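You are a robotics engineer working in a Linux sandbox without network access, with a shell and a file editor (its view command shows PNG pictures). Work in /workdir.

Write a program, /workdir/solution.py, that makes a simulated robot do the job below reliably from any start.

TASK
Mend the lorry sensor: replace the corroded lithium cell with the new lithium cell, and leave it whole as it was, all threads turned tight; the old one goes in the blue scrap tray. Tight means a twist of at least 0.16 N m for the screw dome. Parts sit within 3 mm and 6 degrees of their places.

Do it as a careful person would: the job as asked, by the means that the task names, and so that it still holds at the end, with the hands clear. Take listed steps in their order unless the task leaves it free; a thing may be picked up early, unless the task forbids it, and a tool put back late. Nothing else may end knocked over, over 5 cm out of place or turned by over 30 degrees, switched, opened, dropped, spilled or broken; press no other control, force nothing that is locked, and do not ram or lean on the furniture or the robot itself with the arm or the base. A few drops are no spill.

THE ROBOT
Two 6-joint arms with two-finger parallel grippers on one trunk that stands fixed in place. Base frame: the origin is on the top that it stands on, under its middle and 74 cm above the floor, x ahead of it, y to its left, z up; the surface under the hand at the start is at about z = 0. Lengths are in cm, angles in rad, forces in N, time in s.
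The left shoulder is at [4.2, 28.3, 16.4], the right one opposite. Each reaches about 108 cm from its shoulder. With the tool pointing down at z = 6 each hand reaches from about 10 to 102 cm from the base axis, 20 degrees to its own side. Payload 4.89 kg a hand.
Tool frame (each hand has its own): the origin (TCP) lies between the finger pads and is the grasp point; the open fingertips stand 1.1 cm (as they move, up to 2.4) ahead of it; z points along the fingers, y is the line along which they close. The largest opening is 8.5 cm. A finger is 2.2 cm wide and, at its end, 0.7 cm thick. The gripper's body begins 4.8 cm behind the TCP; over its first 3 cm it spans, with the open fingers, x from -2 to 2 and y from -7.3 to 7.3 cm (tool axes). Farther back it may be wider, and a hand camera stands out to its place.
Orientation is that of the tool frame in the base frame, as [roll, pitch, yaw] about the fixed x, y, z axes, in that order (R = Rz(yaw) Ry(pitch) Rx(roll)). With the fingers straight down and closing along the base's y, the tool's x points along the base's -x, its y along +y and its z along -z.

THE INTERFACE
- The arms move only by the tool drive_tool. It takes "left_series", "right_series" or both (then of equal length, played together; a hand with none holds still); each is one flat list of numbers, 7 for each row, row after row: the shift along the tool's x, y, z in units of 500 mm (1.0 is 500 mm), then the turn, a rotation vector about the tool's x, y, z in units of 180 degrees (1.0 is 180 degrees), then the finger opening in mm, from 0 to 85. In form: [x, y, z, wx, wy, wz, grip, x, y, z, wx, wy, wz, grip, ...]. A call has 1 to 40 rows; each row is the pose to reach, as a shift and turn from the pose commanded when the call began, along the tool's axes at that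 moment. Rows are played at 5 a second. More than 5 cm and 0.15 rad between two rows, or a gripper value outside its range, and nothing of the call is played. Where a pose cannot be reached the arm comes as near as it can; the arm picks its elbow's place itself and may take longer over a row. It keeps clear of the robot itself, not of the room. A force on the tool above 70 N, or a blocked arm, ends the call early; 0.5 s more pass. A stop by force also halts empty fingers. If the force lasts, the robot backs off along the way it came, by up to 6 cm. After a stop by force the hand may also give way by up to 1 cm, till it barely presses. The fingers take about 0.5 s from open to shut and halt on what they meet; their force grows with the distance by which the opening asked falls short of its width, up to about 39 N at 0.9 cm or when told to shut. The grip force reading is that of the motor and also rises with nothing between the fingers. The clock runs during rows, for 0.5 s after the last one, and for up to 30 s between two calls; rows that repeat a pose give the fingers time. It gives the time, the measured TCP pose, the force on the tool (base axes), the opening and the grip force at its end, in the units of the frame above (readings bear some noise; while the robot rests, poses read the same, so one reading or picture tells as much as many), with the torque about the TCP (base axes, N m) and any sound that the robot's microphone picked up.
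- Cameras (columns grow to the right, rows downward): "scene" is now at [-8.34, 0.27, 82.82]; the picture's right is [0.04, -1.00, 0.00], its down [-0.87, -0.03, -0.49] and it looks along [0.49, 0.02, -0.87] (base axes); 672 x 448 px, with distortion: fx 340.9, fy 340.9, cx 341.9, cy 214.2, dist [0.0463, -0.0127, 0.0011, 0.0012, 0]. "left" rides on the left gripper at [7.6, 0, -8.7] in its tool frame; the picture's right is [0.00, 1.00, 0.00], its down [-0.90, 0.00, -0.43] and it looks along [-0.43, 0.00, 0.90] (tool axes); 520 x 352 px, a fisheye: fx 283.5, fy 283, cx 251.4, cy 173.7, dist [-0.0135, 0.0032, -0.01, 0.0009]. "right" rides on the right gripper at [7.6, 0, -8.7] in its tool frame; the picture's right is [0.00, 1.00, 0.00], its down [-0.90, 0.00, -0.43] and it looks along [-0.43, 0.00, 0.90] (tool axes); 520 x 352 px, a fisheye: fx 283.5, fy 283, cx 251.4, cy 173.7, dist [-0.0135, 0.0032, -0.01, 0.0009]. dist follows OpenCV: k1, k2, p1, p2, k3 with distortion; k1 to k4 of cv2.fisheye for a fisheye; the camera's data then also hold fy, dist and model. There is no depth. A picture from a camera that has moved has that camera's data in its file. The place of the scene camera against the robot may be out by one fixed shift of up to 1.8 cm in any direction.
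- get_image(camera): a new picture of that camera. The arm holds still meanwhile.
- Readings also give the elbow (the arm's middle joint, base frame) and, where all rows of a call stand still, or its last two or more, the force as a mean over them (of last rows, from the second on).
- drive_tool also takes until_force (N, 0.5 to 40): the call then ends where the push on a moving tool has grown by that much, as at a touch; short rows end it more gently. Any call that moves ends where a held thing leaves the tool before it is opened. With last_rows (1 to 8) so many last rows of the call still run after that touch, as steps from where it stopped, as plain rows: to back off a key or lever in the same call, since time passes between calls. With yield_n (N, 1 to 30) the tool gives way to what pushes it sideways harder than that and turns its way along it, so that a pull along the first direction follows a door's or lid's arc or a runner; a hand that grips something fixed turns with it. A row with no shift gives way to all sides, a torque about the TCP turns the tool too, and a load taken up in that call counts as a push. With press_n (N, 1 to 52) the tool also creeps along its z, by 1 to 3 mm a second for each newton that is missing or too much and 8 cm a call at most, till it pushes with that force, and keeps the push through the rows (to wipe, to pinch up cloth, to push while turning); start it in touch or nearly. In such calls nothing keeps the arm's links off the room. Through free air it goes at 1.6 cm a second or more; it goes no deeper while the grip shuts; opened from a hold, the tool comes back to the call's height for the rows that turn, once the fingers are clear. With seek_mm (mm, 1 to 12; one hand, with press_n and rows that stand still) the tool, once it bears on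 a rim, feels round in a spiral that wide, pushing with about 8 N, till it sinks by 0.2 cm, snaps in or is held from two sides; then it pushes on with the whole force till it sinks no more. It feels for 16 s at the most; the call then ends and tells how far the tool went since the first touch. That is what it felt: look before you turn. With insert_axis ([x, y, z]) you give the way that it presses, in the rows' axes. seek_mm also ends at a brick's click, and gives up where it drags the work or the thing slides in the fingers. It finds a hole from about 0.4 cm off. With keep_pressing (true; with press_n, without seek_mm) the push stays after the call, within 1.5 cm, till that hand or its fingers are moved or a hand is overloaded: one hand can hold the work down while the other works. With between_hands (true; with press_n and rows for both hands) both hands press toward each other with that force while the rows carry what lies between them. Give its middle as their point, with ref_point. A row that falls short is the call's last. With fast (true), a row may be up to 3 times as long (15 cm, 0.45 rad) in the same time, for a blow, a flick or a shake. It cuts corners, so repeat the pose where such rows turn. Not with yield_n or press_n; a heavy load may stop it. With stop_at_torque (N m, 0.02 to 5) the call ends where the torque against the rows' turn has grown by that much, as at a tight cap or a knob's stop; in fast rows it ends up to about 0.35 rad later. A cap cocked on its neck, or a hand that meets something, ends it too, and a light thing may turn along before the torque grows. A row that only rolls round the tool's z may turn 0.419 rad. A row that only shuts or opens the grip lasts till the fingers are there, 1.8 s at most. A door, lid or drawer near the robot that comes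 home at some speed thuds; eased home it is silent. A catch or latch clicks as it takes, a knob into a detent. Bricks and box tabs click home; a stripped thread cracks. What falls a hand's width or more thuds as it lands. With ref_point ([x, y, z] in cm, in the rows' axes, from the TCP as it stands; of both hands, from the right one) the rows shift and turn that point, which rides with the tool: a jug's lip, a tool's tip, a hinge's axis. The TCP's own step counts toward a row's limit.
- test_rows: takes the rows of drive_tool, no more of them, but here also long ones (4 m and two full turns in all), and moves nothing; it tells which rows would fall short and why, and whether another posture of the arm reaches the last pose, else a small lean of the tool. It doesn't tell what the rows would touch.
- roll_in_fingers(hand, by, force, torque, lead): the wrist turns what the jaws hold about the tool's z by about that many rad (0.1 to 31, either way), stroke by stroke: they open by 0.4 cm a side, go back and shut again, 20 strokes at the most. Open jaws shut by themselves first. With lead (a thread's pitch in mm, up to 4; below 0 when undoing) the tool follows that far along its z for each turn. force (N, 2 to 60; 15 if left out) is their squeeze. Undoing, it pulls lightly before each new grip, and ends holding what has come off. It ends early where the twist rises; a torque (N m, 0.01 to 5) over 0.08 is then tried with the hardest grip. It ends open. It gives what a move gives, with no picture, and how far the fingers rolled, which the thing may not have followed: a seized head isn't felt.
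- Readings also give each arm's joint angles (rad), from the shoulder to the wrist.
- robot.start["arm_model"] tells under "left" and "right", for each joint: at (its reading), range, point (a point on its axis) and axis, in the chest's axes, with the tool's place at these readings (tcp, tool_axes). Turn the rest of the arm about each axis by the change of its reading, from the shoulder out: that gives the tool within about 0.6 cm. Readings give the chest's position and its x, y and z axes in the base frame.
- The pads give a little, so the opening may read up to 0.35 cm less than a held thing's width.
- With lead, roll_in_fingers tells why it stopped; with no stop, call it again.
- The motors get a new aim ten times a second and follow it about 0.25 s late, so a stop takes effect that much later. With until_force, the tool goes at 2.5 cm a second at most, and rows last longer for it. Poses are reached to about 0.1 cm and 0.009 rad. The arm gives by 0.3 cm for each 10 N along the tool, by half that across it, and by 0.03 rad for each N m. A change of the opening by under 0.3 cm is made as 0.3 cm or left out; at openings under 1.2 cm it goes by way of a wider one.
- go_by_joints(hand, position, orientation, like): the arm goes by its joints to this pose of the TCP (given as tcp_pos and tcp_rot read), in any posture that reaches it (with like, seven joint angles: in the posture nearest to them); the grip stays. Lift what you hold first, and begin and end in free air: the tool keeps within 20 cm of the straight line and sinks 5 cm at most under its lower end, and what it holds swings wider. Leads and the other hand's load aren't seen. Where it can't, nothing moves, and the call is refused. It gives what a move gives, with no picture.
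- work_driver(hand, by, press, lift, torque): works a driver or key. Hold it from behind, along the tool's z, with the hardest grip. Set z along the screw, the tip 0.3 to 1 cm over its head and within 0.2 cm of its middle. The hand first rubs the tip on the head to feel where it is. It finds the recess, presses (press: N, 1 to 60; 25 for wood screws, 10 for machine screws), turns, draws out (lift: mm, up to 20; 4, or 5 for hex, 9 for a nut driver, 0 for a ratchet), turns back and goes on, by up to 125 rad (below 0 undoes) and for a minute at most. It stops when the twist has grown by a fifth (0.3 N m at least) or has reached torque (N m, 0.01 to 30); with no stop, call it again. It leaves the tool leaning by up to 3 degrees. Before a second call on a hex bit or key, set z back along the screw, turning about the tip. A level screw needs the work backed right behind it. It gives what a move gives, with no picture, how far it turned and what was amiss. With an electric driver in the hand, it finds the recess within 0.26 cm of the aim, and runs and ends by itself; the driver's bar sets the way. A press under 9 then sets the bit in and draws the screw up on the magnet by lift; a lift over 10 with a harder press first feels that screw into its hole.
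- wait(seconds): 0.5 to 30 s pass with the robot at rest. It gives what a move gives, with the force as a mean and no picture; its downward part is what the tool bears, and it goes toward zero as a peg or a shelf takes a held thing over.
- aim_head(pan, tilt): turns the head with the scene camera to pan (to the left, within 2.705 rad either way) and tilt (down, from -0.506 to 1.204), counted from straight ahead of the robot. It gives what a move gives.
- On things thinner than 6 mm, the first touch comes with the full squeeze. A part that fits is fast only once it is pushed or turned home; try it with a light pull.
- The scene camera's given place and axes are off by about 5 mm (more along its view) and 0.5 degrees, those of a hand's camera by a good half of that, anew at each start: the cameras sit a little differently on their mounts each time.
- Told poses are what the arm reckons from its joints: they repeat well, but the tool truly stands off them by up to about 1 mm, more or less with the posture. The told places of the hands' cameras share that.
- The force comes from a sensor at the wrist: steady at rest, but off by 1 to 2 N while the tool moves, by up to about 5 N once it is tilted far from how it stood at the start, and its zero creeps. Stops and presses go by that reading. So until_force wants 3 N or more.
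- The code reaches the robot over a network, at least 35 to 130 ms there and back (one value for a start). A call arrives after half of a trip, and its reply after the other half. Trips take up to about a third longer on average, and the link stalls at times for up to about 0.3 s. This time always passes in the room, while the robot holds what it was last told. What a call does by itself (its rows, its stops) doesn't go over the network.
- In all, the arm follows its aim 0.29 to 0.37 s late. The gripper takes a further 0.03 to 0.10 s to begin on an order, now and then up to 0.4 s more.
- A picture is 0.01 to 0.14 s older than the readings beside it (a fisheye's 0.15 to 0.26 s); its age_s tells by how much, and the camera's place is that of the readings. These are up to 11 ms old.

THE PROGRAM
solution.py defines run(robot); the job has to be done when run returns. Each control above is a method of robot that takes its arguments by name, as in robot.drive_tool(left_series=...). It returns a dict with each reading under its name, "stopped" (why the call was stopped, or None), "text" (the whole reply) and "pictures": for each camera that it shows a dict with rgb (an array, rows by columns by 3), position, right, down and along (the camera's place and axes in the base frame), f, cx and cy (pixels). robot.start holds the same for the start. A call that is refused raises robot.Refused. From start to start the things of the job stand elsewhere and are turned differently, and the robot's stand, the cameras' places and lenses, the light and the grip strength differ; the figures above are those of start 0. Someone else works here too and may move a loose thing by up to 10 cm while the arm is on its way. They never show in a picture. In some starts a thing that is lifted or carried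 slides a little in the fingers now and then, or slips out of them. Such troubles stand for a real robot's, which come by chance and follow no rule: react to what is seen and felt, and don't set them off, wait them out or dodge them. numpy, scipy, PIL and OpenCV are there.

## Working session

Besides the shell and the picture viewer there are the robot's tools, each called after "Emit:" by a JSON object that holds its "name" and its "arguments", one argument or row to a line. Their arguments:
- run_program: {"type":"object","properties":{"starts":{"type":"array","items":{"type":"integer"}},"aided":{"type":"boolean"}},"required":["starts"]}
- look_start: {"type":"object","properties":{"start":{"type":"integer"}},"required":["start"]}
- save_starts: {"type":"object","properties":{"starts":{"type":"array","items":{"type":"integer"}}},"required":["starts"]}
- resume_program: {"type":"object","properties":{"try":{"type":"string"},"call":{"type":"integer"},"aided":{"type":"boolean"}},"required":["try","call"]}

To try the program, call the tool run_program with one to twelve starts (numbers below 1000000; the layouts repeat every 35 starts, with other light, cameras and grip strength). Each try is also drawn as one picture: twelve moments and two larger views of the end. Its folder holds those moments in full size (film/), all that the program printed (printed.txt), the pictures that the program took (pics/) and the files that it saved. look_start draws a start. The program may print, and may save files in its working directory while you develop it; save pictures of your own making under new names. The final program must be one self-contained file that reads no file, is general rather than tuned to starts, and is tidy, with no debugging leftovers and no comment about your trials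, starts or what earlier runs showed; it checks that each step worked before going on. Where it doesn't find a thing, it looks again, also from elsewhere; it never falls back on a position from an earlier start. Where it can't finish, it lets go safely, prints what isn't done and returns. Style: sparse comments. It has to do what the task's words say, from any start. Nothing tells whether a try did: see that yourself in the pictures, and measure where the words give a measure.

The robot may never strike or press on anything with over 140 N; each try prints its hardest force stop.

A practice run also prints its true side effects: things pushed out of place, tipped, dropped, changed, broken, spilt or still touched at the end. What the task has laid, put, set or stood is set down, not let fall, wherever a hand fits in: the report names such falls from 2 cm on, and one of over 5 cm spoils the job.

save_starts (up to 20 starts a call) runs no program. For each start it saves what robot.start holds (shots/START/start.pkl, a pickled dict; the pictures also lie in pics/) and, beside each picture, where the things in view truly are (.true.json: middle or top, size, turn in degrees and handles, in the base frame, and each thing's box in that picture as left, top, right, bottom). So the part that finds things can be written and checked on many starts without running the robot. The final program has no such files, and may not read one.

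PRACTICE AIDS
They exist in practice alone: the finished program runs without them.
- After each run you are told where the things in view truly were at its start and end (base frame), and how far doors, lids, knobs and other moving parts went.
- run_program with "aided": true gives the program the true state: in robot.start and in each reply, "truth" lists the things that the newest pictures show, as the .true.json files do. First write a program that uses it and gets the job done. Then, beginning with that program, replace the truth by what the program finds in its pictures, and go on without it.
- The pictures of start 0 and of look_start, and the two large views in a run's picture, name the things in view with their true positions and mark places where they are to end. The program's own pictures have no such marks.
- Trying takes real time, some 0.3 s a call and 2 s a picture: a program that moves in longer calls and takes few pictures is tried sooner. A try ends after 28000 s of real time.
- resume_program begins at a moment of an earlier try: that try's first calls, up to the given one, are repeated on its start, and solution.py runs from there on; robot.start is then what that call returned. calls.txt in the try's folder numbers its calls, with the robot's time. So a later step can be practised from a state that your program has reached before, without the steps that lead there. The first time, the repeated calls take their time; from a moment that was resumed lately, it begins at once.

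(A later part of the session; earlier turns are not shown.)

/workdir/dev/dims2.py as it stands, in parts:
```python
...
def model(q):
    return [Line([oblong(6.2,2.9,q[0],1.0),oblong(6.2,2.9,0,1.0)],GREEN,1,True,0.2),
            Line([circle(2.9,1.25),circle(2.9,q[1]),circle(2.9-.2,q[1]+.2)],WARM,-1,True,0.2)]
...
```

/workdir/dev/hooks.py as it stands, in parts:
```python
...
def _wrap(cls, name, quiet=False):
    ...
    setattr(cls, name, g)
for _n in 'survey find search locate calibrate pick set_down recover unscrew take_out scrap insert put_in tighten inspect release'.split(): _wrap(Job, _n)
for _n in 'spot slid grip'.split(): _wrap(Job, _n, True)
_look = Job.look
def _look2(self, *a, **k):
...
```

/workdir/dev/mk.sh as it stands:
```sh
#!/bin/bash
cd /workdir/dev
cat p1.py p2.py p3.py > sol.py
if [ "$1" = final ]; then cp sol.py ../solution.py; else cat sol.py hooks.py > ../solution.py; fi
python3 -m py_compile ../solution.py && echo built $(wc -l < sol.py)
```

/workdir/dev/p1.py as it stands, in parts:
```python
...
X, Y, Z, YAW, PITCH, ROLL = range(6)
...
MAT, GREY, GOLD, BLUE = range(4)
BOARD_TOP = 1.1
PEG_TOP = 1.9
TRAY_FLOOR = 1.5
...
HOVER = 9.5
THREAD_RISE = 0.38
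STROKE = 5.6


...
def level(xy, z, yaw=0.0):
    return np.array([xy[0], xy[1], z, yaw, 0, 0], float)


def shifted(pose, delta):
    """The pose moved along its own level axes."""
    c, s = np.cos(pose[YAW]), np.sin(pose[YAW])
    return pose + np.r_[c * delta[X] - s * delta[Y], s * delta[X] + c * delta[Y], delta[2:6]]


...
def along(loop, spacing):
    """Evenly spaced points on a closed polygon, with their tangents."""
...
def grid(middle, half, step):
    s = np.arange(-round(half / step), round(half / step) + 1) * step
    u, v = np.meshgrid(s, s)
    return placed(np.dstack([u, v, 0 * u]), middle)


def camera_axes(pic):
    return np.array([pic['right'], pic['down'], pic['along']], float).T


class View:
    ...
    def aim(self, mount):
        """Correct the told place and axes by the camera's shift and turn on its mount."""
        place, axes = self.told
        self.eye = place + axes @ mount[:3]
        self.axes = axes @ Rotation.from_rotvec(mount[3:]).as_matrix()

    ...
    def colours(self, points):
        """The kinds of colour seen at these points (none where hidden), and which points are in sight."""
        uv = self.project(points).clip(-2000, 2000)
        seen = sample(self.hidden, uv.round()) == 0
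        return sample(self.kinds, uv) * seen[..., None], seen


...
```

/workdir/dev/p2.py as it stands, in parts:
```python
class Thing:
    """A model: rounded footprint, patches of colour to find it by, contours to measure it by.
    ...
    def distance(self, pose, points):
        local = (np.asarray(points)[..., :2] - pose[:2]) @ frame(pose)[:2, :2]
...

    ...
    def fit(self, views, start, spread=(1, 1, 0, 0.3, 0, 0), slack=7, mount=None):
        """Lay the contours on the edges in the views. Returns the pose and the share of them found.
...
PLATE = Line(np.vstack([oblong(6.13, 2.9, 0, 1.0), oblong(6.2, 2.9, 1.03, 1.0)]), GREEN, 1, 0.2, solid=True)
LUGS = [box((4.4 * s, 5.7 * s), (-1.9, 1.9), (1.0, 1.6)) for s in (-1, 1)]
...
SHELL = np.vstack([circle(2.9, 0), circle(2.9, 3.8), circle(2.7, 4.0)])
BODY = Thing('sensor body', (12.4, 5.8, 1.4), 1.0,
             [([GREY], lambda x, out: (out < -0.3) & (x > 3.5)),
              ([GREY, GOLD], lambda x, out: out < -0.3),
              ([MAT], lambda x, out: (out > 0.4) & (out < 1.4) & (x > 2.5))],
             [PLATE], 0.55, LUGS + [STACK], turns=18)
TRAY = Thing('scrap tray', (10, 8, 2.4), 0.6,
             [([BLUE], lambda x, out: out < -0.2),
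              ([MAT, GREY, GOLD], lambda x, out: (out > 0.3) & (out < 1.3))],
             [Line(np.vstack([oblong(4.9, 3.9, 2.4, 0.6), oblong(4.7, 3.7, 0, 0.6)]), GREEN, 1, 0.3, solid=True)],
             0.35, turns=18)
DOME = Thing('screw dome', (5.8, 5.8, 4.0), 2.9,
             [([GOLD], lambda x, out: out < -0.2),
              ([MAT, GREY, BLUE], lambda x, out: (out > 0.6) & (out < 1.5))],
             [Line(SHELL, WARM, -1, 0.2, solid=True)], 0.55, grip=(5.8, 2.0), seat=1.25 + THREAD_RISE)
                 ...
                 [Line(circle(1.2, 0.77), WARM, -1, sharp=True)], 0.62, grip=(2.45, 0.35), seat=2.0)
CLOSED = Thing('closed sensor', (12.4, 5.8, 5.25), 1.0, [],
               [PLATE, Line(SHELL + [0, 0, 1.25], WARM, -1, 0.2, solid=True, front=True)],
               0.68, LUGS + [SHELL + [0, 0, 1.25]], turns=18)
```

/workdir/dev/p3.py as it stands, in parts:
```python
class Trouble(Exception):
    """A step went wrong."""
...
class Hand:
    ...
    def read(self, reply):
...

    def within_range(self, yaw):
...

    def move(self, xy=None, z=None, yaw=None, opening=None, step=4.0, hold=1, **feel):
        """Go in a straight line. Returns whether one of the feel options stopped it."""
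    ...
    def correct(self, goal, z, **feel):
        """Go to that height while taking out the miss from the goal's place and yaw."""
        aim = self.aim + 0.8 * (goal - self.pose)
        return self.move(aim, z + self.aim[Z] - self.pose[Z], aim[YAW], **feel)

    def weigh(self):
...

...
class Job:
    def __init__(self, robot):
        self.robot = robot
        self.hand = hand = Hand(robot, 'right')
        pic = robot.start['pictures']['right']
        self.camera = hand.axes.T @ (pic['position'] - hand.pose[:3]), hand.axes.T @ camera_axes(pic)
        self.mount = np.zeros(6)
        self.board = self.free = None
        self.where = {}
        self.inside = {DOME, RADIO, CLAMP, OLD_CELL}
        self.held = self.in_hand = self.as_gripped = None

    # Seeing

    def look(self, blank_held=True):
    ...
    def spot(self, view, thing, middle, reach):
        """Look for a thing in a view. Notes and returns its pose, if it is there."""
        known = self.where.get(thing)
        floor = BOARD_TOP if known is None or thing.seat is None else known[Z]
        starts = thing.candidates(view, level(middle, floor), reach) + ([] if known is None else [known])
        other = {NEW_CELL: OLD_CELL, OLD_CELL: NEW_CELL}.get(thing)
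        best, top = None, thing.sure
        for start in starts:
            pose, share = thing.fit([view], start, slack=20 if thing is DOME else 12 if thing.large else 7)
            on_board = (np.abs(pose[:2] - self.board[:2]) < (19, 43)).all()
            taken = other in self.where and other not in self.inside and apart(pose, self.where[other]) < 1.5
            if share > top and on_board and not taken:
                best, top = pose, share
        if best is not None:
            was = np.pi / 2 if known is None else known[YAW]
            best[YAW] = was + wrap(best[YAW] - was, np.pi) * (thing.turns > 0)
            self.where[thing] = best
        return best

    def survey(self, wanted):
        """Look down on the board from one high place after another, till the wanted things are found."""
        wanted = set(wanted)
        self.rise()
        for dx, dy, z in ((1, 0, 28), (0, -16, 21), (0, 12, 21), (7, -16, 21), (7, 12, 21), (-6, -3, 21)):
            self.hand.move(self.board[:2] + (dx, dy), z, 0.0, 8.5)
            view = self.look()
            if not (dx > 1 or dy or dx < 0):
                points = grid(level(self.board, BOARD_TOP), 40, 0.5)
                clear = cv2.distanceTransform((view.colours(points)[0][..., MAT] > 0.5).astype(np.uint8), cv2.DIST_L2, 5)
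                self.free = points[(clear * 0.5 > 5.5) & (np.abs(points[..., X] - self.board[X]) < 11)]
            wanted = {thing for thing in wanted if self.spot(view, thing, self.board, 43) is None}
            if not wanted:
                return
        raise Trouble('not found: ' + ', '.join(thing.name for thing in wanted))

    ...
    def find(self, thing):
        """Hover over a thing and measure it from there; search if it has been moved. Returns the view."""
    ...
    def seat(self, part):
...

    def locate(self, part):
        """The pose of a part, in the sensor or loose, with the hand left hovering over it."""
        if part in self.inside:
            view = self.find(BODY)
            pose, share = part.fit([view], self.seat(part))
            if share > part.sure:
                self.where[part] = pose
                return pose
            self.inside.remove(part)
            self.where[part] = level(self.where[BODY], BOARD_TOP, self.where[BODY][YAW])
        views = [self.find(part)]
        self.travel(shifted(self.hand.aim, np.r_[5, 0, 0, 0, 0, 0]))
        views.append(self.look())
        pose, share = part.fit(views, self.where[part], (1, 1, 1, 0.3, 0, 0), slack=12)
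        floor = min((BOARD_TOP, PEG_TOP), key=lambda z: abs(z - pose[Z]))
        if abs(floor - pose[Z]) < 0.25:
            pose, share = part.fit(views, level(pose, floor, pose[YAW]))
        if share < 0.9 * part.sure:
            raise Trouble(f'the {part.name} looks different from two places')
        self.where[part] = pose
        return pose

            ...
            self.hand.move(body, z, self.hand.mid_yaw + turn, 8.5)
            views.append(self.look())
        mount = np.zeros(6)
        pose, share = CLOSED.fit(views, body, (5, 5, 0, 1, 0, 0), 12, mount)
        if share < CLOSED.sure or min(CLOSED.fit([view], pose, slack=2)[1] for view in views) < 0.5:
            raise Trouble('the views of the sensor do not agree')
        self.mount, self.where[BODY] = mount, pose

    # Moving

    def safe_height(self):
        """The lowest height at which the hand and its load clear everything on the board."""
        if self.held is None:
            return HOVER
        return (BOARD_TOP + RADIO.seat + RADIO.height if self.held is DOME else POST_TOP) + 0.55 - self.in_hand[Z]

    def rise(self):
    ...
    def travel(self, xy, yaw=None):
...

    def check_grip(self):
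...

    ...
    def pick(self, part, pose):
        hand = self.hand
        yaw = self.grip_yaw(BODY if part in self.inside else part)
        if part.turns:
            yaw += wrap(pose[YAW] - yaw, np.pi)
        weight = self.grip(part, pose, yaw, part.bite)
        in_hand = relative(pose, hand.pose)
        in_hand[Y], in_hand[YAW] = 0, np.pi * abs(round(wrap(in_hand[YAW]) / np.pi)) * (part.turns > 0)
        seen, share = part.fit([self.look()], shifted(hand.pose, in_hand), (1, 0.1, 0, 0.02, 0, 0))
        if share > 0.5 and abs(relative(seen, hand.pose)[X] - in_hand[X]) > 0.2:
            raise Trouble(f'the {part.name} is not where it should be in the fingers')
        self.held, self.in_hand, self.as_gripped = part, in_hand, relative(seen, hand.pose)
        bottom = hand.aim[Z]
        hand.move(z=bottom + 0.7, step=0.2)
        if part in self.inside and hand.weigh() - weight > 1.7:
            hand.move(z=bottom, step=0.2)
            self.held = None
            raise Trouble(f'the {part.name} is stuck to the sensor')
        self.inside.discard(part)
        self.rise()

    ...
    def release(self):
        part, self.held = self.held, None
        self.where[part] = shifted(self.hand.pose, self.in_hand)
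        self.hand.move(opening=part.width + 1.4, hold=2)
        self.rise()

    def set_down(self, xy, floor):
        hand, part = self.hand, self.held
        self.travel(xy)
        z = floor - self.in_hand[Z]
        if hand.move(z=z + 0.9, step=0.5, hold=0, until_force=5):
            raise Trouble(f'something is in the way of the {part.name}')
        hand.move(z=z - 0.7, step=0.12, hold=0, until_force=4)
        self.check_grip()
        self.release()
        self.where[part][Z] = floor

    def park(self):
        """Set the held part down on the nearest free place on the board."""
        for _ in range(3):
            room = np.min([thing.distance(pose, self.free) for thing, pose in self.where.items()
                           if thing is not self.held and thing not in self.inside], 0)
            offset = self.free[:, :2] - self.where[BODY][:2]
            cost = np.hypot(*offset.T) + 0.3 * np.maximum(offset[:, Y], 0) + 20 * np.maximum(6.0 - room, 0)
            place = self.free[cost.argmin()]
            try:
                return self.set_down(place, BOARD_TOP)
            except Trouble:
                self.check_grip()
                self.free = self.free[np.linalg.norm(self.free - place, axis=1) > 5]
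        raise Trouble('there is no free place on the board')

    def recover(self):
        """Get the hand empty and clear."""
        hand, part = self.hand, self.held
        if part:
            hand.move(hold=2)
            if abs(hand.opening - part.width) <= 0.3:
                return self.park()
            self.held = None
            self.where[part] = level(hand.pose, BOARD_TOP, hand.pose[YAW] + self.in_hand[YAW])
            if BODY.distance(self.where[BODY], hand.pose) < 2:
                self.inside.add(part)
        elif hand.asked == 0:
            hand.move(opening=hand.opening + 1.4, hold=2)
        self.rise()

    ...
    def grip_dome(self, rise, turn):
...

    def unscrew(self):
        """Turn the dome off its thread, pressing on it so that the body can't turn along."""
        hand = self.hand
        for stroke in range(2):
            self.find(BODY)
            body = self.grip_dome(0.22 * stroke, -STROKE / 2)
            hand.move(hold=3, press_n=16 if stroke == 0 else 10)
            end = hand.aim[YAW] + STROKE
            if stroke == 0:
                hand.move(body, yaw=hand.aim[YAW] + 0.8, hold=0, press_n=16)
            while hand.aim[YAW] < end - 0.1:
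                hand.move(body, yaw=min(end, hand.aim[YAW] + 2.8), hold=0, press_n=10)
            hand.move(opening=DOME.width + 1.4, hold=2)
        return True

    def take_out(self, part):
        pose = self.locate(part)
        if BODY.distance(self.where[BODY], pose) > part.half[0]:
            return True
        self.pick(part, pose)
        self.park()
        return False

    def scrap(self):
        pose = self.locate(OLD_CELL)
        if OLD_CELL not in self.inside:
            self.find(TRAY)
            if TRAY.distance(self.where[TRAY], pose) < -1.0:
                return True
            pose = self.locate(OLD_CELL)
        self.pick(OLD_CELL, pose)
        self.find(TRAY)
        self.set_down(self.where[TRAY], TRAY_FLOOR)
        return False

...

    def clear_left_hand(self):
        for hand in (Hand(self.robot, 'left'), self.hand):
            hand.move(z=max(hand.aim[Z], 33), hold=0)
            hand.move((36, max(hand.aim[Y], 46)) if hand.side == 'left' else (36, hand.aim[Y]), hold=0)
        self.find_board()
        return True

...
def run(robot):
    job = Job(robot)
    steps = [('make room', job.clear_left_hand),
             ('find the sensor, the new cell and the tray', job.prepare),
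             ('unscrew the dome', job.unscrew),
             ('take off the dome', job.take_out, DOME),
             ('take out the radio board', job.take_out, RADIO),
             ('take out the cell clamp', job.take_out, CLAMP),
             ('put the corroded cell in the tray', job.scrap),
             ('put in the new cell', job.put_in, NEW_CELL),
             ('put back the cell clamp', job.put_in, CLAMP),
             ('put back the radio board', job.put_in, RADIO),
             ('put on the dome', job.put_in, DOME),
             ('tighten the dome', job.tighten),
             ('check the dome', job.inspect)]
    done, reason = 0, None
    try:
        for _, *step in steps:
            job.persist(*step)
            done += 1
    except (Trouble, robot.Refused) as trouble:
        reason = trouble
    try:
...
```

```bash
cd /workdir/dev && cp p3.py p3_old016.py && python3 - <<'E'
import re
def sub(f,a,b,n=1):
    s=open(f).read(); assert s.count(a)>=1,(f,a); 
    if n==1: assert s.count(a)==1,(a,s.count(a))
    open(f,'w').write(s.replace(a,b))
sub('p1.py',"THREAD_RISE = 0.38\n","THREAD_RISE = 0.38\nTHREAD_TURN = 10.0\n")
sub('p2.py',"CLOSED = Thing(","COVERED = Thing('covered sensor', (12.4, 5.8, 5.6), 1.0, [], [PLATE], BODY.sure,\n                LUGS + [np.vstack([SHELL + [0, 0, 1.25], SHELL + [0, 0, DOME.seat]])], turns=18)\nCLOSED = Thing(")
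f='p3.py'
sub(f,'''        return self.move(aim, z + self.aim[Z] - self.pose[Z], aim[YAW], **feel)
''','''        return self.move(aim, z + 0.5 * (self.aim[Z] - self.pose[Z]), aim[YAW], **feel)

    def let_go(self, opening):
        """Open the fingers, and drop the offset that pressing leaves between aim and pose."""
        self.move(opening=opening, hold=2)
        self.aim[Z] = self.pose[Z]
''')
sub(f,"        self.held = self.in_hand = self.as_gripped = None\n","        self.held = self.in_hand = self.as_gripped = None\n        self.undone = 0.0\n")
sub(f,'''        best, top = None, thing.sure
        for start in starts:
            pose, share = thing.fit([view], start, slack=20 if thing is DOME else 12 if thing.large else 7)
            on_board = (np.abs(pose[:2] - self.board[:2]) < (19, 43)).all()
''','''        model = COVERED if thing is BODY and DOME in self.inside else thing
        best, top = None, thing.sure
        for start in starts:
            pose, share = model.fit([view], start, slack=20 if thing is DOME else 12 if thing.large else 7)
            on_board = (np.abs(pose[:2] - self.board[:2]) < (18, 42)).all()
''')
sub(f,'''        for dx, dy, z in ((1, 0, 28), (0, -16, 21), (0, 12, 21), (7, -16, 21), (7, 12, 21), (-6, -3, 21)):
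            self.hand.move(self.board[:2] + (dx, dy), z, 0.0, 8.5)
            view = self.look()
            if not (dx > 1 or dy or dx < 0):
                points = grid(level(self.board, BOARD_TOP), 40, 0.5)
                clear = cv2.distanceTransform((view.colours(points)[0][..., MAT] > 0.5).astype(np.uint8), cv2.DIST_L2, 5)
                self.free = points[(clear * 0.5 > 5.5) & (np.abs(points[..., X] - self.board[X]) < 11)]
''','''        for i, (dx, dy, z) in enumerate([(1, 0, 28), (0, -16, 21), (0, 12, 21), (7, -16, 21), (7, 12, 21), (-6, -3, 21)]):
            self.hand.move(self.board[:2] + (dx, dy), z, 0.0, 8.5)
            view = self.look()
            if i == 0:
                points = grid(level(self.board, BOARD_TOP), 40, 0.5)
                room = clearance(view.colours(points)[0][..., MAT] > 0.5, 0.5)
                self.free = points[(room > 5.5) & (np.abs(points[..., X] - self.board[X]) < 11)]
''')
sub('p1.py',"def camera_axes(pic):",'''def clearance(bare, step):
    """For each point of a grid, the distance to the nearest one that is not bare."""
    return step * cv2.distanceTransform(bare.astype(np.uint8), cv2.DIST_L2, 5)


def camera_axes(pic):''')
s=open(f).read()
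a=s.index("    def locate(self, part):"); b=s.index("    # Moving")
s=s[:a]+'''    def seated(self, part):
        """The part's pose if it is seen on its seat in the sensor, from this side or else from the other."""
        view = self.find(BODY)
        pose, share = part.fit([view], self.seat(part))
        if share < part.sure:
            self.travel(self.where[BODY], self.hand.within_range(self.hand.aim[YAW] - np.pi))
            pose, share = part.fit([self.look()], self.seat(part))
        return pose if share > part.sure else None

    def lying(self, part):
        """The pose of a loose part; two views tell what it lies on."""
        views = [self.find(part)]
        self.travel(shifted(self.hand.aim, np.r_[6, 0, 0, 0, 0, 0]))
        views.append(self.look())
        pose, share = part.fit(views, self.where[part], (1, 1, 1, 0.3, 0, 0), slack=12)
        floors = [TRAY_FLOOR] if TRAY.distance(self.where[TRAY], pose) < 0 else [BOARD_TOP, PEG_TOP]
        floor = min(floors, key=lambda z: abs(z - pose[Z]))
        if abs(floor - pose[Z]) < 0.35:
            pose, share = part.fit(views, level(pose, floor, pose[YAW]))
        if share < 0.9 * part.sure:
            raise Trouble(f'the {part.name} looks different from two places')
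        return pose

    def locate(self, part):
        """The pose of a part, in the sensor or loose."""
        pose = self.seated(part) if part in self.inside else None
        if pose is None:
            if part in self.inside:
                self.where[part] = level(self.where[BODY], BOARD_TOP, self.where[BODY][YAW])
            pose = self.lying(part)
            self.inside.discard(part)
        self.where[part] = pose
        return pose

    def calibrate(self):
        """Find how the hand's camera sits on its mount, from views all round the closed sensor."""
        body, views = self.where[BODY], []
        for z, turn in ((16, 0.8), (HOVER, 0.8), (HOVER, 2.4), (16, 2.4), (16, -0.8), (HOVER, -0.8), (HOVER, -2.4)):
            self.hand.move(body, z, self.hand.mid_yaw + turn, 8.5)
            views.append(self.look())
        mount = np.zeros(6)
        pose, share = CLOSED.fit(views, body, (5, 5, 0, 1, 0, 0), 12, mount)
        if share < CLOSED.sure or min(CLOSED.fit([view], pose, slack=2)[1] for view in views) < 0.5:
            raise Trouble('the views of the sensor do not agree')
        self.mount, self.where[BODY] = mount, pose

'''+s[b:]
a=s.index("    def unscrew(self):"); b=s.index("    def take_out(self, part):")
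s=s[:a]+'''    def unscrew(self):
        """One stroke of the dome, pressing on it so that the body can't turn along."""
        hand = self.hand
        self.find(BODY)
        body = self.grip_dome(THREAD_RISE * min(1, self.undone / THREAD_TURN), -STROKE / 2)
        start, press = hand.aim[YAW], 10 if self.undone else 16
        hand.move(hold=3, press_n=press)
        hand.move(body, yaw=start + 0.8, hold=0, press_n=press)
        if abs(hand.twist) > 0.4:
            hand.move(body, yaw=start, hold=0, press_n=press)
            raise Trouble('the dome does not come loose')
        for turn in (3.2, STROKE):
            hand.move(body, yaw=start + turn, hold=0, press_n=10)
        hand.let_go(DOME.width + 1.4)
        self.undone += STROKE

    def take_off_dome(self):
        while DOME in self.inside and self.undone < THREAD_TURN:
            self.unscrew()
        self.undone = THREAD_TURN - 1  # if it doesn't lift off, it gets another stroke
        return self.take_out(DOME)

'''+s[b:]
open(f,'w').write(s)
sub(f,'''             ('unscrew the dome', job.unscrew),
             ('take off the dome', job.take_out, DOME),
''','''             ('unscrew the dome and take it off', job.take_off_dome),
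''')
sub(f,"             ('check the dome', job.inspect)]","             ('check the dome', job.inspect),\n             ('check the tray', job.scrap)]")
sub(f,"        self.hand.move(opening=part.width + 1.4, hold=2)\n","        self.hand.let_go(part.width + 1.4)\n")
sub(f,"            hand.move(opening=hand.opening + 1.4, hold=2)\n","            hand.let_go(hand.opening + 1.4)\n")
sub(f,"        hand.move(opening=DOME.width + 1.4, hold=2)\n","        hand.let_go(DOME.width + 1.4)\n")
sub(f,"hand.weigh() - weight > 1.7","hand.weigh() - weight > 2.0")
sub(f,"clear_left_hand","make_room",2)
sub(f,'''            place = self.free[cost.argmin()]
            try:
                return self.set_down(place, BOARD_TOP)
            except Trouble:
                self.check_grip()
                self.free = self.free[np.linalg.norm(self.free - place, axis=1) > 5]
''','''            place = self.free[cost.argmin()]
            self.travel(place)
            kinds, seen = self.look().colours(grid(level(place, BOARD_TOP), 6, 0.25))
            bare = clearance((kinds[..., MAT] > 0.5) | ~seen, 0.25)[24, 24] > self.held.half[0] + 1
            if (bare or attempt > 2) and self.set_down(place, BOARD_TOP):
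                return
            self.free = self.free[np.linalg.norm(self.free - place, axis=1) > 3]
''')
sub(f,'''        for _ in range(3):
            room =''','''        for attempt in range(6):
            room =''')
sub(f,'''    def set_down(self, xy, floor):
        hand, part = self.hand, self.held
        self.travel(xy)
        z = floor - self.in_hand[Z]
        if hand.move(z=z + 0.9, step=0.5, hold=0, until_force=5):
            raise Trouble(f'something is in the way of the {part.name}')
        hand.move(z=z - 0.7, step=0.12, hold=0, until_force=4)
        self.check_grip()
        self.release()
        self.where[part][Z] = floor
''','''    def set_down(self, xy, floor):
        """Lower the held part till it touches and let go, unless something is in the way."""
        hand, part = self.hand, self.held
        self.travel(xy)
        z = floor - self.in_hand[Z]
        if hand.move(z=z + 0.9, step=0.5, hold=0, until_force=5):
            return False
        hand.move(z=z - 0.7, step=0.12, hold=0, until_force=4)
        self.check_grip()
        self.release()
        self.where[part][Z] = floor
        return True
''')
sub(f,'''        self.set_down(self.where[TRAY], TRAY_FLOOR)
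''','''        if not self.set_down(self.where[TRAY], TRAY_FLOOR):
            raise Trouble('something is in the way in the tray')
''')
sub('hooks.py',"'survey find search locate calibrate pick set_down recover unscrew take_out scrap insert put_in tighten inspect release'","'survey search locate calibrate pick park set_down recover unscrew take_out scrap insert put_in tighten inspect release'")
sub('hooks.py',"_look = Job.look","_wrap(Hand, 'weigh', True); _wrap(Job, 'find', True)\n_look = Job.look")
E
./mk.sh
```

```text
built 916
```

Emit:
{"name": "run_program", "arguments": {
  "starts": [100,101,102,103,104,105,106,107,108,109,110,111]
}}

```text
start 100: the program ran to its end; ended at 459 s after 288 calls; force stops 0; side effects: none; picture: runs/017_start100/film.png
truly, at the start (base frame, cm): lorry sensor body middle [27.9, -2.9, 3.2], turned -127.0 degrees; new lithium cell middle [38.4, -5.1, 2.3], turned -90.0 degrees; screw dome middle [27.9, -2.9, 4.4], turned -127.0 degrees; blue scrap tray top [30.4, -16.1, 1.5], turned -90.0 degrees; lorry sensor leaflet middle [59.8, 9.0, 13.3], turned -90.0 degrees; green parts board middle [32.4, 9.9, 1.0], turned -90.0 degrees; scrap tray middle [30.4, -16.1, 2.3], turned -90.0 degrees
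truly, at the end (base frame, cm): lorry sensor body middle [28.0, -2.8, 3.2], turned -124.0 degrees; new lithium cell middle [28.0, -2.8, 3.5], turned -126.0 degrees; screw dome middle [28.0, -2.8, 4.4], turned -32.0 degrees; corroded lithium cell middle [30.2, -16.2, 1.9], turned -115.0 degrees; blue scrap tray top [30.4, -16.1, 1.5], turned -90.0 degrees; scrap tray middle [30.4, -16.1, 2.3], turned -90.0 degrees; green parts board middle [32.4, 9.9, 1.0], turned -90.0 degrees; lorry sensor leaflet middle [59.8, 9.0, 13.3], turned -90.0 degrees
The sensor is mended and the corroded cell is in the tray.
t=459 pics 62

start 101: the program ran to its end; ended at 478 s after 324 calls; force stops 0; side effects: none; picture: runs/017_start101/film.png
truly, at the start (base frame, cm): lorry sensor body middle [29.2, 12.4, 3.2], turned -55.0 degrees; new lithium cell middle [39.0, -6.0, 2.3], turned -90.0 degrees; screw dome middle [29.2, 12.4, 4.4], turned -55.0 degrees; blue scrap tray top [31.0, -17.0, 1.5], turned -90.0 degrees; lorry sensor leaflet middle [59.9, 6.5, 13.3], turned -90.0 degrees; green parts board middle [33.0, 9.0, 1.0], turned -90.0 degrees; scrap tray middle [31.0, -17.0, 2.3], turned -90.0 degrees
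truly, at the end (base frame, cm): lorry sensor body middle [29.3, 12.7, 3.2], turned -52.0 degrees; new lithium cell middle [29.3, 12.7, 3.5], turned -52.0 degrees; screw dome middle [29.3, 12.7, 4.4], turned 113.0 degrees; corroded lithium cell middle [31.2, -17.1, 1.9], turned -54.0 degrees; blue scrap tray top [31.0, -17.0, 1.5], turned -90.0 degrees; scrap tray middle [31.0, -17.0, 2.3], turned -90.0 degrees; green parts board middle [33.0, 9.0, 1.0], turned -90.0 degrees; lorry sensor leaflet middle [59.9, 6.5, 13.3], turned -90.0 degrees
t=281 TROUBLE the cell clamp met no seat
The sensor is mended and the corroded cell is in the tray.
t=478 pics 72

start 102: the program ran to its end; ended at 510 s after 296 calls; force stops 0; side effects: none; picture: runs/017_start102/film.png
truly, at the start (base frame, cm): lorry sensor body middle [33.2, 14.6, 3.2], turned -34.0 degrees; new lithium cell middle [39.0, -6.0, 2.3], turned -90.0 degrees; screw dome middle [33.2, 14.6, 4.4], turned -34.0 degrees; blue scrap tray top [29.4, -4.8, 1.5], turned 117.0 degrees; lorry sensor leaflet middle [60.2, 7.9, 13.3], turned -90.0 degrees; scrap tray middle [29.4, -4.8, 2.3], turned 117.0 degrees; green parts board middle [33.0, 9.0, 1.0], turned -90.0 degrees
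truly, at the end (base frame, cm): lorry sensor body middle [33.1, 14.8, 3.2], turned -30.0 degrees; new lithium cell middle [33.1, 14.8, 3.5], turned 30.0 degrees; screw dome middle [33.1, 14.8, 4.4], turned 128.0 degrees; corroded lithium cell middle [29.5, -4.9, 1.9], turned -33.0 degrees; blue scrap tray top [29.4, -4.8, 1.5], turned 117.0 degrees; scrap tray middle [29.4, -4.8, 2.3], turned 117.0 degrees; green parts board middle [33.0, 9.0, 1.0], turned -90.0 degrees; lorry sensor leaflet middle [60.2, 7.9, 13.3], turned -90.0 degrees
The sensor is mended and the corroded cell is in the tray.
t=510 pics 63

start 103: the program ran to its end; ended at 466 s after 303 calls; force stops 0; side effects: none; picture: runs/017_start103/film.png
truly, at the start (base frame, cm): lorry sensor body middle [39.0, 8.8, 3.2], turned -109.0 degrees; new lithium cell middle [38.4, -1.6, 2.3], turned -90.0 degrees; screw dome middle [39.0, 8.8, 4.4], turned -109.0 degrees; blue scrap tray top [30.3, -12.5, 1.5], turned -90.0 degrees; lorry sensor leaflet middle [59.9, 7.8, 13.3], turned -90.0 degrees; scrap tray middle [30.3, -12.5, 2.3], turned -90.0 degrees; green parts board middle [32.5, 13.4, 1.0], turned -90.0 degrees
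truly, at the end (base frame, cm): lorry sensor body middle [39.0, 8.7, 3.2], turned -107.0 degrees; new lithium cell middle [39.0, 8.7, 3.5], turned -108.0 degrees; screw dome middle [39.0, 8.7, 4.4], turned -53.0 degrees; corroded lithium cell middle [30.2, -12.6, 1.9], turned -109.0 degrees; blue scrap tray top [30.3, -12.5, 1.5], turned -90.0 degrees; scrap tray middle [30.3, -12.5, 2.3], turned -90.0 degrees; green parts board middle [32.5, 13.5, 1.0], turned -90.0 degrees; lorry sensor leaflet middle [59.9, 7.8, 13.3], turned -90.0 degrees
The sensor is mended and the corroded cell is in the tray.
t=466 pics 69

start 104: the program ran to its end; ended at 474 s after 319 calls; force stops 0; side effects: none; picture: runs/017_start104/film.png
truly, at the start (base frame, cm): lorry sensor body middle [40.2, -1.5, 3.2], turned -98.0 degrees; new lithium cell middle [38.2, -13.1, 2.3], turned -91.0 degrees; screw dome middle [40.2, -1.5, 4.4], turned -98.0 degrees; blue scrap tray top [30.1, -24.0, 1.5], turned -91.0 degrees; lorry sensor leaflet middle [59.8, 4.0, 13.3], turned -90.0 degrees; green parts board middle [32.4, 1.9, 1.0], turned -91.0 degrees; scrap tray middle [30.1, -24.0, 2.3], turned -91.0 degrees
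truly, at the end (base frame, cm): lorry sensor body middle [40.4, -1.6, 3.2], turned -95.0 degrees; new lithium cell middle [40.4, -1.6, 3.5], turned -124.0 degrees; screw dome middle [40.4, -1.6, 4.4], turned 57.0 degrees; corroded lithium cell middle [30.1, -24.2, 1.9], turned -97.0 degrees; blue scrap tray top [30.1, -24.0, 1.5], turned -91.0 degrees; scrap tray middle [30.1, -24.0, 2.3], turned -91.0 degrees; green parts board middle [32.4, 1.9, 1.0], turned -91.0 degrees; lorry sensor leaflet middle [59.8, 4.0, 13.3], turned -90.0 degrees
t=281 TROUBLE the cell clamp met no seat
The sensor is mended and the corroded cell is in the tray.
t=474 pics 69

start 105: the program ran to its end; ended at 444 s after 295 calls; force stops 0; side effects: none; picture: runs/017_start105/film.png
truly, at the start (base frame, cm): lorry sensor body middle [26.9, -1.4, 3.2], turned -105.0 degrees; new lithium cell middle [37.9, -7.0, 2.3], turned -90.0 degrees; screw dome middle [26.9, -1.4, 4.4], turned -105.0 degrees; blue scrap tray top [29.8, -18.0, 1.5], turned -90.0 degrees; lorry sensor leaflet middle [59.9, 4.7, 13.3], turned -90.0 degrees; green parts board middle [31.9, 8.0, 1.0], turned -90.0 degrees
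truly, at the end (base frame, cm): lorry sensor body middle [27.1, -1.3, 3.2], turned -100.0 degrees; new lithium cell middle [27.1, -1.3, 3.5], turned -101.0 degrees; screw dome middle [27.1, -1.3, 4.4], turned -42.0 degrees; corroded lithium cell middle [29.9, -18.0, 1.9], turned -104.0 degrees; blue scrap tray top [29.8, -17.9, 1.5], turned -90.0 degrees; scrap tray middle [29.8, -17.9, 2.3], turned -90.0 degrees; green parts board middle [31.9, 8.0, 1.0], turned -90.0 degrees; lorry sensor leaflet middle [59.9, 4.7, 13.3], turned -90.0 degrees
The sensor is mended and the corroded cell is in the tray.
t=444 pics 66

start 106: the program ran to its end; ended at 453 s after 296 calls; force stops 0; side effects: none; picture: runs/017_start106/film.png
truly, at the start (base frame, cm): lorry sensor body middle [38.8, 8.1, 3.2], turned -129.0 degrees; new lithium cell middle [36.9, -4.1, 2.3], turned -89.0 degrees; screw dome middle [38.8, 8.1, 4.4], turned -129.0 degrees; blue scrap tray top [29.1, -15.2, 1.5], turned -89.0 degrees; lorry sensor leaflet middle [59.8, 9.0, 13.3], turned -90.0 degrees; scrap tray middle [29.1, -15.2, 2.3], turned -89.0 degrees; green parts board middle [30.7, 10.8, 1.0], turned -89.0 degrees
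truly, at the end (base frame, cm): lorry sensor body middle [38.9, 8.2, 3.2], turned -127.0 degrees; new lithium cell middle [38.9, 8.3, 3.5], turned -126.0 degrees; screw dome middle [38.9, 8.2, 4.4], turned -94.0 degrees; corroded lithium cell middle [29.2, -15.3, 1.9], turned -128.0 degrees; blue scrap tray top [29.1, -15.2, 1.5], turned -89.0 degrees; scrap tray middle [29.1, -15.2, 2.3], turned -89.0 degrees; green parts board middle [30.7, 10.8, 1.0], turned -89.0 degrees; lorry sensor leaflet middle [59.8, 9.0, 13.3], turned -90.0 degrees
t=425 TROUBLE the arm fell short of its aim
The sensor is mended and the corroded cell is in the tray.
t=453 pics 64

start 107: the program ran to its end; ended at 459 s after 292 calls; force stops 0; side effects: none; picture: runs/017_start107/film.png
truly, at the start (base frame, cm): lorry sensor body middle [37.2, 7.7, 3.2], turned -47.0 degrees; new lithium cell middle [39.0, -6.0, 2.3], turned -90.0 degrees; screw dome middle [37.2, 7.7, 4.4], turned -47.0 degrees; blue scrap tray top [29.3, -5.7, 1.5], turned -99.0 degrees; lorry sensor leaflet middle [59.8, 9.0, 13.3], turned -90.0 degrees; scrap tray middle [29.3, -5.7, 2.3], turned -99.0 degrees
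truly, at the end (base frame, cm): lorry sensor body middle [37.3, 7.9, 3.2], turned -47.0 degrees; new lithium cell middle [37.3, 8.0, 3.5], turned -47.0 degrees; screw dome middle [37.3, 7.9, 4.4], turned 97.0 degrees; corroded lithium cell middle [29.4, -5.9, 1.9], turned -46.0 degrees; blue scrap tray top [29.3, -5.7, 1.5], turned -99.0 degrees; scrap tray middle [29.3, -5.7, 2.3], turned -99.0 degrees; green parts board middle [33.0, 9.0, 1.0], turned -90.0 degrees; lorry sensor leaflet middle [59.8, 9.0, 13.3], turned -90.0 degrees
The sensor is mended and the corroded cell is in the tray.
t=458 pics 63

start 108: the program ran to its end; ended at 658 s after 419 calls; force stops 0; side effects: none; picture: runs/017_start108/film.png
truly, at the start (base frame, cm): lorry sensor body middle [30.5, 3.1, 3.2], turned -105.0 degrees; new lithium cell middle [39.0, -16.0, 2.3], turned -90.0 degrees; screw dome middle [30.5, 3.1, 4.4], turned -105.0 degrees; blue scrap tray top [31.0, -27.0, 1.5], turned -90.0 degrees; lorry sensor leaflet middle [59.8, -1.0, 13.3], turned -90.0 degrees; scrap tray middle [31.0, -27.0, 2.3], turned -90.0 degrees; green parts board middle [33.0, -1.0, 1.0], turned -90.0 degrees
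truly, at the end (base frame, cm): lorry sensor body middle [30.4, 3.3, 3.2], turned -102.0 degrees; new lithium cell middle [30.4, 3.3, 3.5], turned -102.0 degrees; screw dome middle [30.4, 3.3, 4.4], turned -122.0 degrees; corroded lithium cell middle [31.1, -26.8, 1.9], turned -104.0 degrees; blue scrap tray top [31.0, -27.0, 1.5], turned -90.0 degrees; scrap tray middle [31.0, -27.0, 2.3], turned -90.0 degrees; green parts board middle [33.0, -1.0, 1.0], turned -90.0 degrees; lorry sensor leaflet middle [59.8, -1.0, 13.3], turned -90.0 degrees
t=164 TROUBLE the screw dome could not be measured
t=268 TROUBLE the screw dome could not be measured
The sensor is mended and the corroded cell is in the tray.
t=658 pics 110

start 109: the program ran to its end; ended at 215 s after 145 calls; force stops 0; side effects: none; picture: runs/017_start109/film.png
truly, at the start (base frame, cm): lorry sensor body middle [37.7, 13.2, 3.2], turned -103.0 degrees; new lithium cell middle [39.0, -6.0, 2.3], turned -90.0 degrees; screw dome middle [37.7, 13.2, 4.4], turned -103.0 degrees; blue scrap tray top [29.2, -1.2, 1.5], turned 151.0 degrees; lorry sensor leaflet middle [60.0, 8.5, 13.3], turned -90.0 degrees; scrap tray middle [29.2, -1.2, 2.3], turned 151.0 degrees; green parts board middle [33.0, 9.0, 1.0], turned -90.0 degrees
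truly, at the end (base frame, cm): lorry sensor body middle [37.7, 13.2, 3.2], turned -103.0 degrees; new lithium cell middle [39.0, -6.0, 2.3], turned -90.0 degrees; cell clamp middle [24.5, 20.9, 1.5], turned -102.0 degrees; round radio board middle [42.5, 1.9, 1.6], turned -104.0 degrees; screw dome middle [28.5, 12.9, 3.2], turned 179.0 degrees; corroded lithium cell middle [37.7, 13.2, 3.5], turned -103.0 degrees; blue scrap tray top [29.2, -1.2, 1.5], turned 151.0 degrees; green parts board middle [33.0, 9.0, 1.0], turned -90.0 degrees; scrap tray middle [29.2, -1.2, 2.3], turned 151.0 degrees; lorry sensor leaflet middle [60.0, 8.5, 13.3], turned -90.0 degrees
t=194 TROUBLE the arm fell short of its aim
t=196 TROUBLE the arm fell short of its aim
t=198 TROUBLE the arm fell short of its aim
t=201 TROUBLE the arm fell short of its aim
t=203 TROUBLE the arm fell short of its aim
t=206 TROUBLE the arm fell short of its aim
t=208 TROUBLE the arm fell short of its aim
t=211 TROUBLE the arm fell short of its aim
t=213 TROUBLE the arm fell short of its aim
Stopped: the arm fell short of its aim. Not done: take out the cell clamp; put the corroded cell in the tray; put in the new cell; put back the cell clamp; put back the radio board; put on the dome; tighten the dome; check the dome; check the tray.
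t=215 pics 32

start 110: the program ran to its end; ended at 497 s after 310 calls; force stops 0; side effects: none; picture: runs/017_start110/film.png
truly, at the start (base frame, cm): lorry sensor body middle [36.7, 6.8, 3.2], turned -134.0 degrees; new lithium cell middle [39.0, -11.0, 2.3], turned -90.0 degrees; screw dome middle [36.7, 6.8, 4.4], turned -134.0 degrees; blue scrap tray top [31.0, -22.0, 1.5], turned -90.0 degrees; lorry sensor leaflet middle [59.8, 4.0, 13.3], turned -90.0 degrees; scrap tray middle [31.0, -22.0, 2.3], turned -90.0 degrees; green parts board middle [33.0, 4.0, 1.0], turned -90.0 degrees
truly, at the end (base frame, cm): lorry sensor body middle [36.6, 6.8, 3.2], turned -132.0 degrees; new lithium cell middle [36.6, 6.8, 3.5], turned -132.0 degrees; screw dome middle [36.6, 6.8, 4.4], turned -119.0 degrees; corroded lithium cell middle [31.2, -22.1, 1.9], turned -134.0 degrees; blue scrap tray top [31.0, -22.0, 1.5], turned -90.0 degrees; scrap tray middle [31.0, -22.0, 2.3], turned -90.0 degrees; green parts board middle [33.0, 4.0, 1.0], turned -90.0 degrees; lorry sensor leaflet middle [59.8, 4.0, 13.3], turned -90.0 degrees
t=352 TROUBLE the screw dome has slid in the fingers
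The sensor is mended and the corroded cell is in the tray.
t=497 pics 69

start 111: the program ran to its end; ended at 484 s after 308 calls; force stops 0; side effects: none; picture: runs/017_start111/film.png
truly, at the start (base frame, cm): lorry sensor body middle [25.6, 9.0, 3.2], turned -71.0 degrees; new lithium cell middle [37.7, -6.9, 2.3], turned -89.0 degrees; screw dome middle [25.6, 9.0, 4.4], turned -71.0 degrees; blue scrap tray top [29.9, -18.1, 1.5], turned -89.0 degrees; lorry sensor leaflet middle [59.8, 9.0, 13.3], turned -90.0 degrees; scrap tray middle [29.9, -18.1, 2.3], turned -89.0 degrees; green parts board middle [31.5, 8.0, 1.0], turned -89.0 degrees
truly, at the end (base frame, cm): lorry sensor body middle [25.7, 9.2, 3.2], turned -68.0 degrees; new lithium cell middle [25.7, 9.2, 3.5], turned -66.0 degrees; screw dome middle [25.7, 9.2, 4.4], turned 51.0 degrees; corroded lithium cell middle [30.1, -18.2, 1.9], turned -71.0 degrees; blue scrap tray top [30.0, -18.1, 1.5], turned -89.0 degrees; scrap tray middle [30.0, -18.1, 2.3], turned -89.0 degrees; green parts board middle [31.5, 8.0, 1.0], turned -89.0 degrees; lorry sensor leaflet middle [60.4, 9.0, 13.3], turned -90.0 degrees
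t=32 TROUBLE the views of the sensor do not agree
The sensor is mended and the corroded cell is in the tray.
t=484 pics 72
```

```bash
cd /workdir/runs && for s in 101 104; do echo == $s; grep -n -B14 -A22 "TROUBLE" 017_start$s/log.txt | grep -v shares | cut -d- -f2- | cut -c1-150; done
```

```text
== 101
 268.0      fit cell clamp [view40] [36.05  2.3   1.1   2.2 ] -> [36.07  2.3   1.1   2.2 ] 0.81
 269.8       #184  [36.03, 2.31, 4.38] y2.20 F [-0.2, 0.0, -0.5] M -0.02 op 1.41  
 271.5       #185  [35.95, 2.27, 8.53] y2.20 F [-0.3, 0.1, -0.4] M -0.03 op 1.41  
 271.5   > insert
 273.7        #186  [29.2, 12.48, 8.4] y2.20 F [-0.1, 0.1, -0.5] M -0.01 op 1.41  
 273.7     = spot view41 sensor body [29.24 12.48  1.1   2.2 ] 12 -> [29.26 12.49  1.1   2.2 ]
 273.7    = find sensor body -> view41
 273.7       fit cell clamp [view42] [29.23 12.47  5.83  2.21] -> [29.22 12.46  5.83  2.21] 0.78
 273.7    = slid view42 -> 0.01
 275.1       #189  [29.21, 12.47, 8.41] y2.20 F [0.0, 0.3, -0.7] M 0.0 op 1.41  
 276.2       #190  [29.3, 12.47, 8.17] y2.20 F [-0.2, 0.1, -0.4] M -0.01 op 1.41  
 277.2       #191  [29.2, 12.47, 8.06] y2.19 F [-0.1, 0.1, -0.5] M -0.01 op 1.41  
 281.1       #192 {'until_force': 5} [29.26, 12.53, 6.34] y2.19 F [0.1, 0.1, 3.1] M 0.0 op 1.41  
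224: 281.1    !! TROUBLE the cell clamp met no seat
 281.1  > recover
 282.4      #193  [29.26, 12.53, 6.34] y2.19 F [0.3, 0.2, 3.0] M 0.0 op 1.41  
 282.4   > park
 283.6       #194  [29.23, 12.5, 8.44] y2.20 F [0.0, 0.2, -0.8] M -0.03 op 1.41  
 285.9       #195  [36.01, 2.23, 8.53] y2.20 F [-0.1, 0.4, -0.9] M -0.02 op 1.41  
 285.9    > set_down [36.    2.25  1.1 ] 1.10
 287.1        #197  [36.0, 2.24, 8.52] y2.20 F [0.0, 0.7, -0.8] M -0.02 op 1.41  
 289.3        #198 {'until_force': 5} [36.02, 2.24, 4.63] y2.20 F [0.1, 0.2, 0.1] M -0.01 op 1.41  
 292.0        #199 {'until_force': 4} [36.01, 2.25, 3.64] y2.20 F [-0.4, 0.3, 0.3] M -0.01 op 1.41 stopped in row 11 (right hand): TOUCH's line, 
 292.0     > release
 294.8  > put_in cell clamp
 294.8   > locate cell clamp
 295.8     = spot view44 cell clamp [36.02  2.24  1.1   2.2 ] 12 -> [36.04  2.19  1.1   2.2 ]
 295.8    = find cell clamp -> view44
 297.5      fit cell clamp [view44,view45] [36.04  2.19  1.1   2.2 ] -> [36.01  2.22  1.03  2.2 ] 0.75
 297.5      fit cell clamp [view44,view45] [36.01  2.22  1.1   2.2 ] -> [36.02  2.21  1.1   2.2 ] 0.78
 297.5   > pick cell clamp [36.02  2.21  1.1   2.2 ]
 302.0        #207 {'until_force': 6} [36.07, 2.22, 4.04] y2.21 F [-0.1, 0.1, 0.0] M 0.0 op 2.81  
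 303.6        #208 {'until_force': 6} [36.04, 2.22, 3.64] y2.21 F [-0.2, 0.0, 0.1] M -0.01 op 2.81  
 305.7     = weigh -> -0.00
 307.4        #211  [35.96, 2.21, 3.64] y2.20 F [-0.1, 0.0, -0.1] M -0.01 op 1.41  
== 104
 268.3      fit cell clamp [view40] [32.76  7.23  1.1   1.46] -> [32.77  7.29  1.1   1.47] 0.76
 270.0       #184  [32.79, 7.21, 4.34] y1.46 F [0.1, -0.5, 0.8] M -0.01 op 1.4  
 271.7       #185  [32.73, 7.19, 8.38] y1.46 F [-0.1, -0.6, -0.3] M -0.03 op 1.4  
 271.7   > insert
 273.8        #186  [40.25, -1.79, 8.34] y1.47 F [0.2, -0.5, 0.7] M 0.0 op 1.4  
 273.8     = spot view41 sensor body [40.23 -1.6   1.1   1.47] 12 -> [40.23 -1.63  1.1   1.47]
 273.8    = find sensor body -> view41
 273.8       fit cell clamp [view42] [40.25 -1.8   5.83  1.47] -> [40.23 -1.84  5.83  1.48] 0.64
 273.8    = slid view42 -> 0.03
 275.2       #189  [40.26, -1.5, 8.35] y1.47 F [0.1, -0.9, 1.0] M 0.02 op 1.4  
 276.3       #190  [40.21, -1.59, 8.15] y1.47 F [0.1, -0.4, 1.1] M 0.0 op 1.4  
 277.4       #191  [40.2, -1.58, 7.94] y1.47 F [0.1, -0.6, 1.1] M 0.01 op 1.4  
 281.3       #192 {'until_force': 5} [40.28, -1.54, 6.27] y1.47 F [-0.5, -1.0, 4.7] M -0.01 op 1.4  
224: 281.3    !! TROUBLE the cell clamp met no seat
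 281.3  > recover
 282.6      #193  [40.29, -1.54, 6.27] y1.47 F [-0.4, -0.8, 4.6] M -0.01 op 1.4  
 282.6   > park
 283.9       #194  [40.25, -1.52, 8.4] y1.47 F [-0.5, -0.5, -0.2] M -0.02 op 1.4  
 286.0       #195  [32.79, 7.12, 8.36] y1.47 F [0.2, -1.4, 1.4] M 0.0 op 1.4  
 286.0    > set_down [32.75  7.25  1.1 ] 1.10
 287.1        #197  [32.8, 7.11, 8.36] y1.47 F [0.1, -1.3, 1.4] M -0.01 op 1.4  
 289.4        #198 {'until_force': 5} [32.8, 7.12, 4.52] y1.47 F [0.0, -0.8, 0.9] M 0.01 op 1.4  
 292.5        #199 {'until_force': 4} [32.82, 7.15, 3.54] y1.47 F [0.2, -1.1, 2.9] M 0.0 op 1.4 stopped in row 13 (right hand): TOUCH's line, 
 292.5     > release
 295.2  > put_in cell clamp
 295.2   > locate cell clamp
 296.3     = spot view44 cell clamp [32.81  7.08  1.1   1.47] 12 -> [32.81  7.14  1.1   1.48]
 296.3    = find cell clamp -> view44
 297.9      fit cell clamp [view44,view45] [32.81  7.14  1.1   1.48] -> [32.85  7.16  1.05  1.48] 0.85
 297.9      fit cell clamp [view44,view45] [32.85  7.16  1.1   1.48] -> [32.86  7.16  1.1   1.48] 0.84
 297.9   > pick cell clamp [32.86  7.16  1.1   1.48]
 302.5        #207 {'until_force': 6} [32.84, 7.04, 4.04] y1.48 F [0.0, -0.5, 0.9] M 0.01 op 2.81  
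 303.9        #208 {'until_force': 6} [32.88, 7.14, 3.59] y1.48 F [0.0, -1.2, 0.4] M 0.02 op 2.81  
 306.1     = weigh -> -1.20
 307.7        #211  [32.89, 7.15, 3.6] y1.48 F [0.0, -1.4, 1.0] M 0.02 op 1.4  
```

```bash
cd /workdir/runs && for s in 106 109; do echo == $s; grep -m1 -B12 -A6 "TROUBLE" 017_start$s/log.txt | grep -v shares | cut -c1-150; done; tail -8 017_start109/calls.txt | cut -c1-400
```

```text
== 106
 402.6      #268 {'press_n': 14, 'stop_at_torque': 0.25} [38.79, 8.17, 6.35] y0.77 F [-1.4, -1.0, 14.2] M 0.0 op 5.73  
 404.9      #269 {'press_n': 14, 'stop_at_torque': 0.25} [38.79, 8.18, 6.33] y-0.13 F [0.6, -0.9, 0.3] M -0.11 op 5.73 stopped in row 8 (right hand): 
 406.4      #270 {'press_n': 15} [38.8, 8.19, 6.32] y-0.13 F [-2.5, -3.4, 14.6] M -0.09 op 5.73  
 407.5      #271  [38.82, 8.21, 6.31] y-0.12 F [-4.3, -5.4, 24.0] M -0.08 op 5.73  
 408.6      #272  [38.83, 8.22, 6.31] y-0.15 F [-4.3, -5.7, 25.2] M 0.28 op 5.73  
 409.7      #273  [38.84, 8.21, 6.29] y-0.19 F [-3.9, -3.2, 24.5] M 0.3 op 5.73  
 410.7      #274  [38.85, 8.21, 6.29] y-0.23 F [-4.1, -2.4, 24.4] M 0.26 op 5.73  
 411.8      #275  [38.88, 8.21, 6.29] y-0.25 F [-2.7, -2.5, 24.2] M 0.87 op 5.73  
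 414.9  > inspect
 417.8    = spot view58 sensor body [38.8   8.09  1.1   0.89] 12 -> [38.87  8.23  1.1   0.92]
 417.8   = find sensor body -> view58
 424.6   !! TROUBLE the arm fell short of its aim
 424.6  > recover
 425.5  > inspect
 432.0    = spot view59 sensor body [38.87  8.23  1.1   0.92] 12 -> [38.85  8.18  1.1   0.92]
 432.0   = find sensor body -> view59
 438.8     fit screw dome [view59,view60] [38.85  8.18  2.35  0.92] -> [38.88  8.23  2.34  0.92] 0.79
== 109
 179.8   > park
 182.3       #111  [24.49, 20.92, 8.23] y1.35 F [0.6, -0.6, -0.3] M 0.01 op 1.39  
 182.3    > set_down [24.5 21.   1.1] 1.10
 183.5        #113  [24.5, 20.91, 8.23] y1.36 F [0.8, -0.4, -0.1] M 0.01 op 1.39  
 185.9        #114 {'until_force': 5} [24.51, 20.92, 4.44] y1.36 F [0.1, -0.4, 1.0] M 0.03 op 1.39  
 188.3        #115 {'until_force': 4} [24.49, 20.89, 3.6] y1.36 F [0.2, -0.8, 0.8] M -0.01 op 1.39 stopped in row 9 (right hand): TOUCH's line,  
 188.3     > release
 191.2  > take_out cell clamp
 191.2   > locate cell clamp
 192.3     = spot view23 cell clamp [24.48 20.83  1.1   1.36] 12 -> [24.49 20.84  1.1   1.35]
 192.3    = find cell clamp -> view23
 193.6    !! TROUBLE the arm fell short of its aim
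 193.6  > recover
 193.6  > take_out cell clamp
 193.6   > locate cell clamp
 194.7     = spot view24 cell clamp [24.49 20.84  1.1   1.35] 12 -> [24.51 20.86  1.1   1.35]
 194.7    = find cell clamp -> view24
138 208.2 s drive_tool
139 209.3 s drive_tool
140 209.3 s get_image
141 210.6 s drive_tool
142 211.7 s drive_tool
143 211.8 s get_image
144 213.1 s drive_tool
145 214.8 s drive_tool
```

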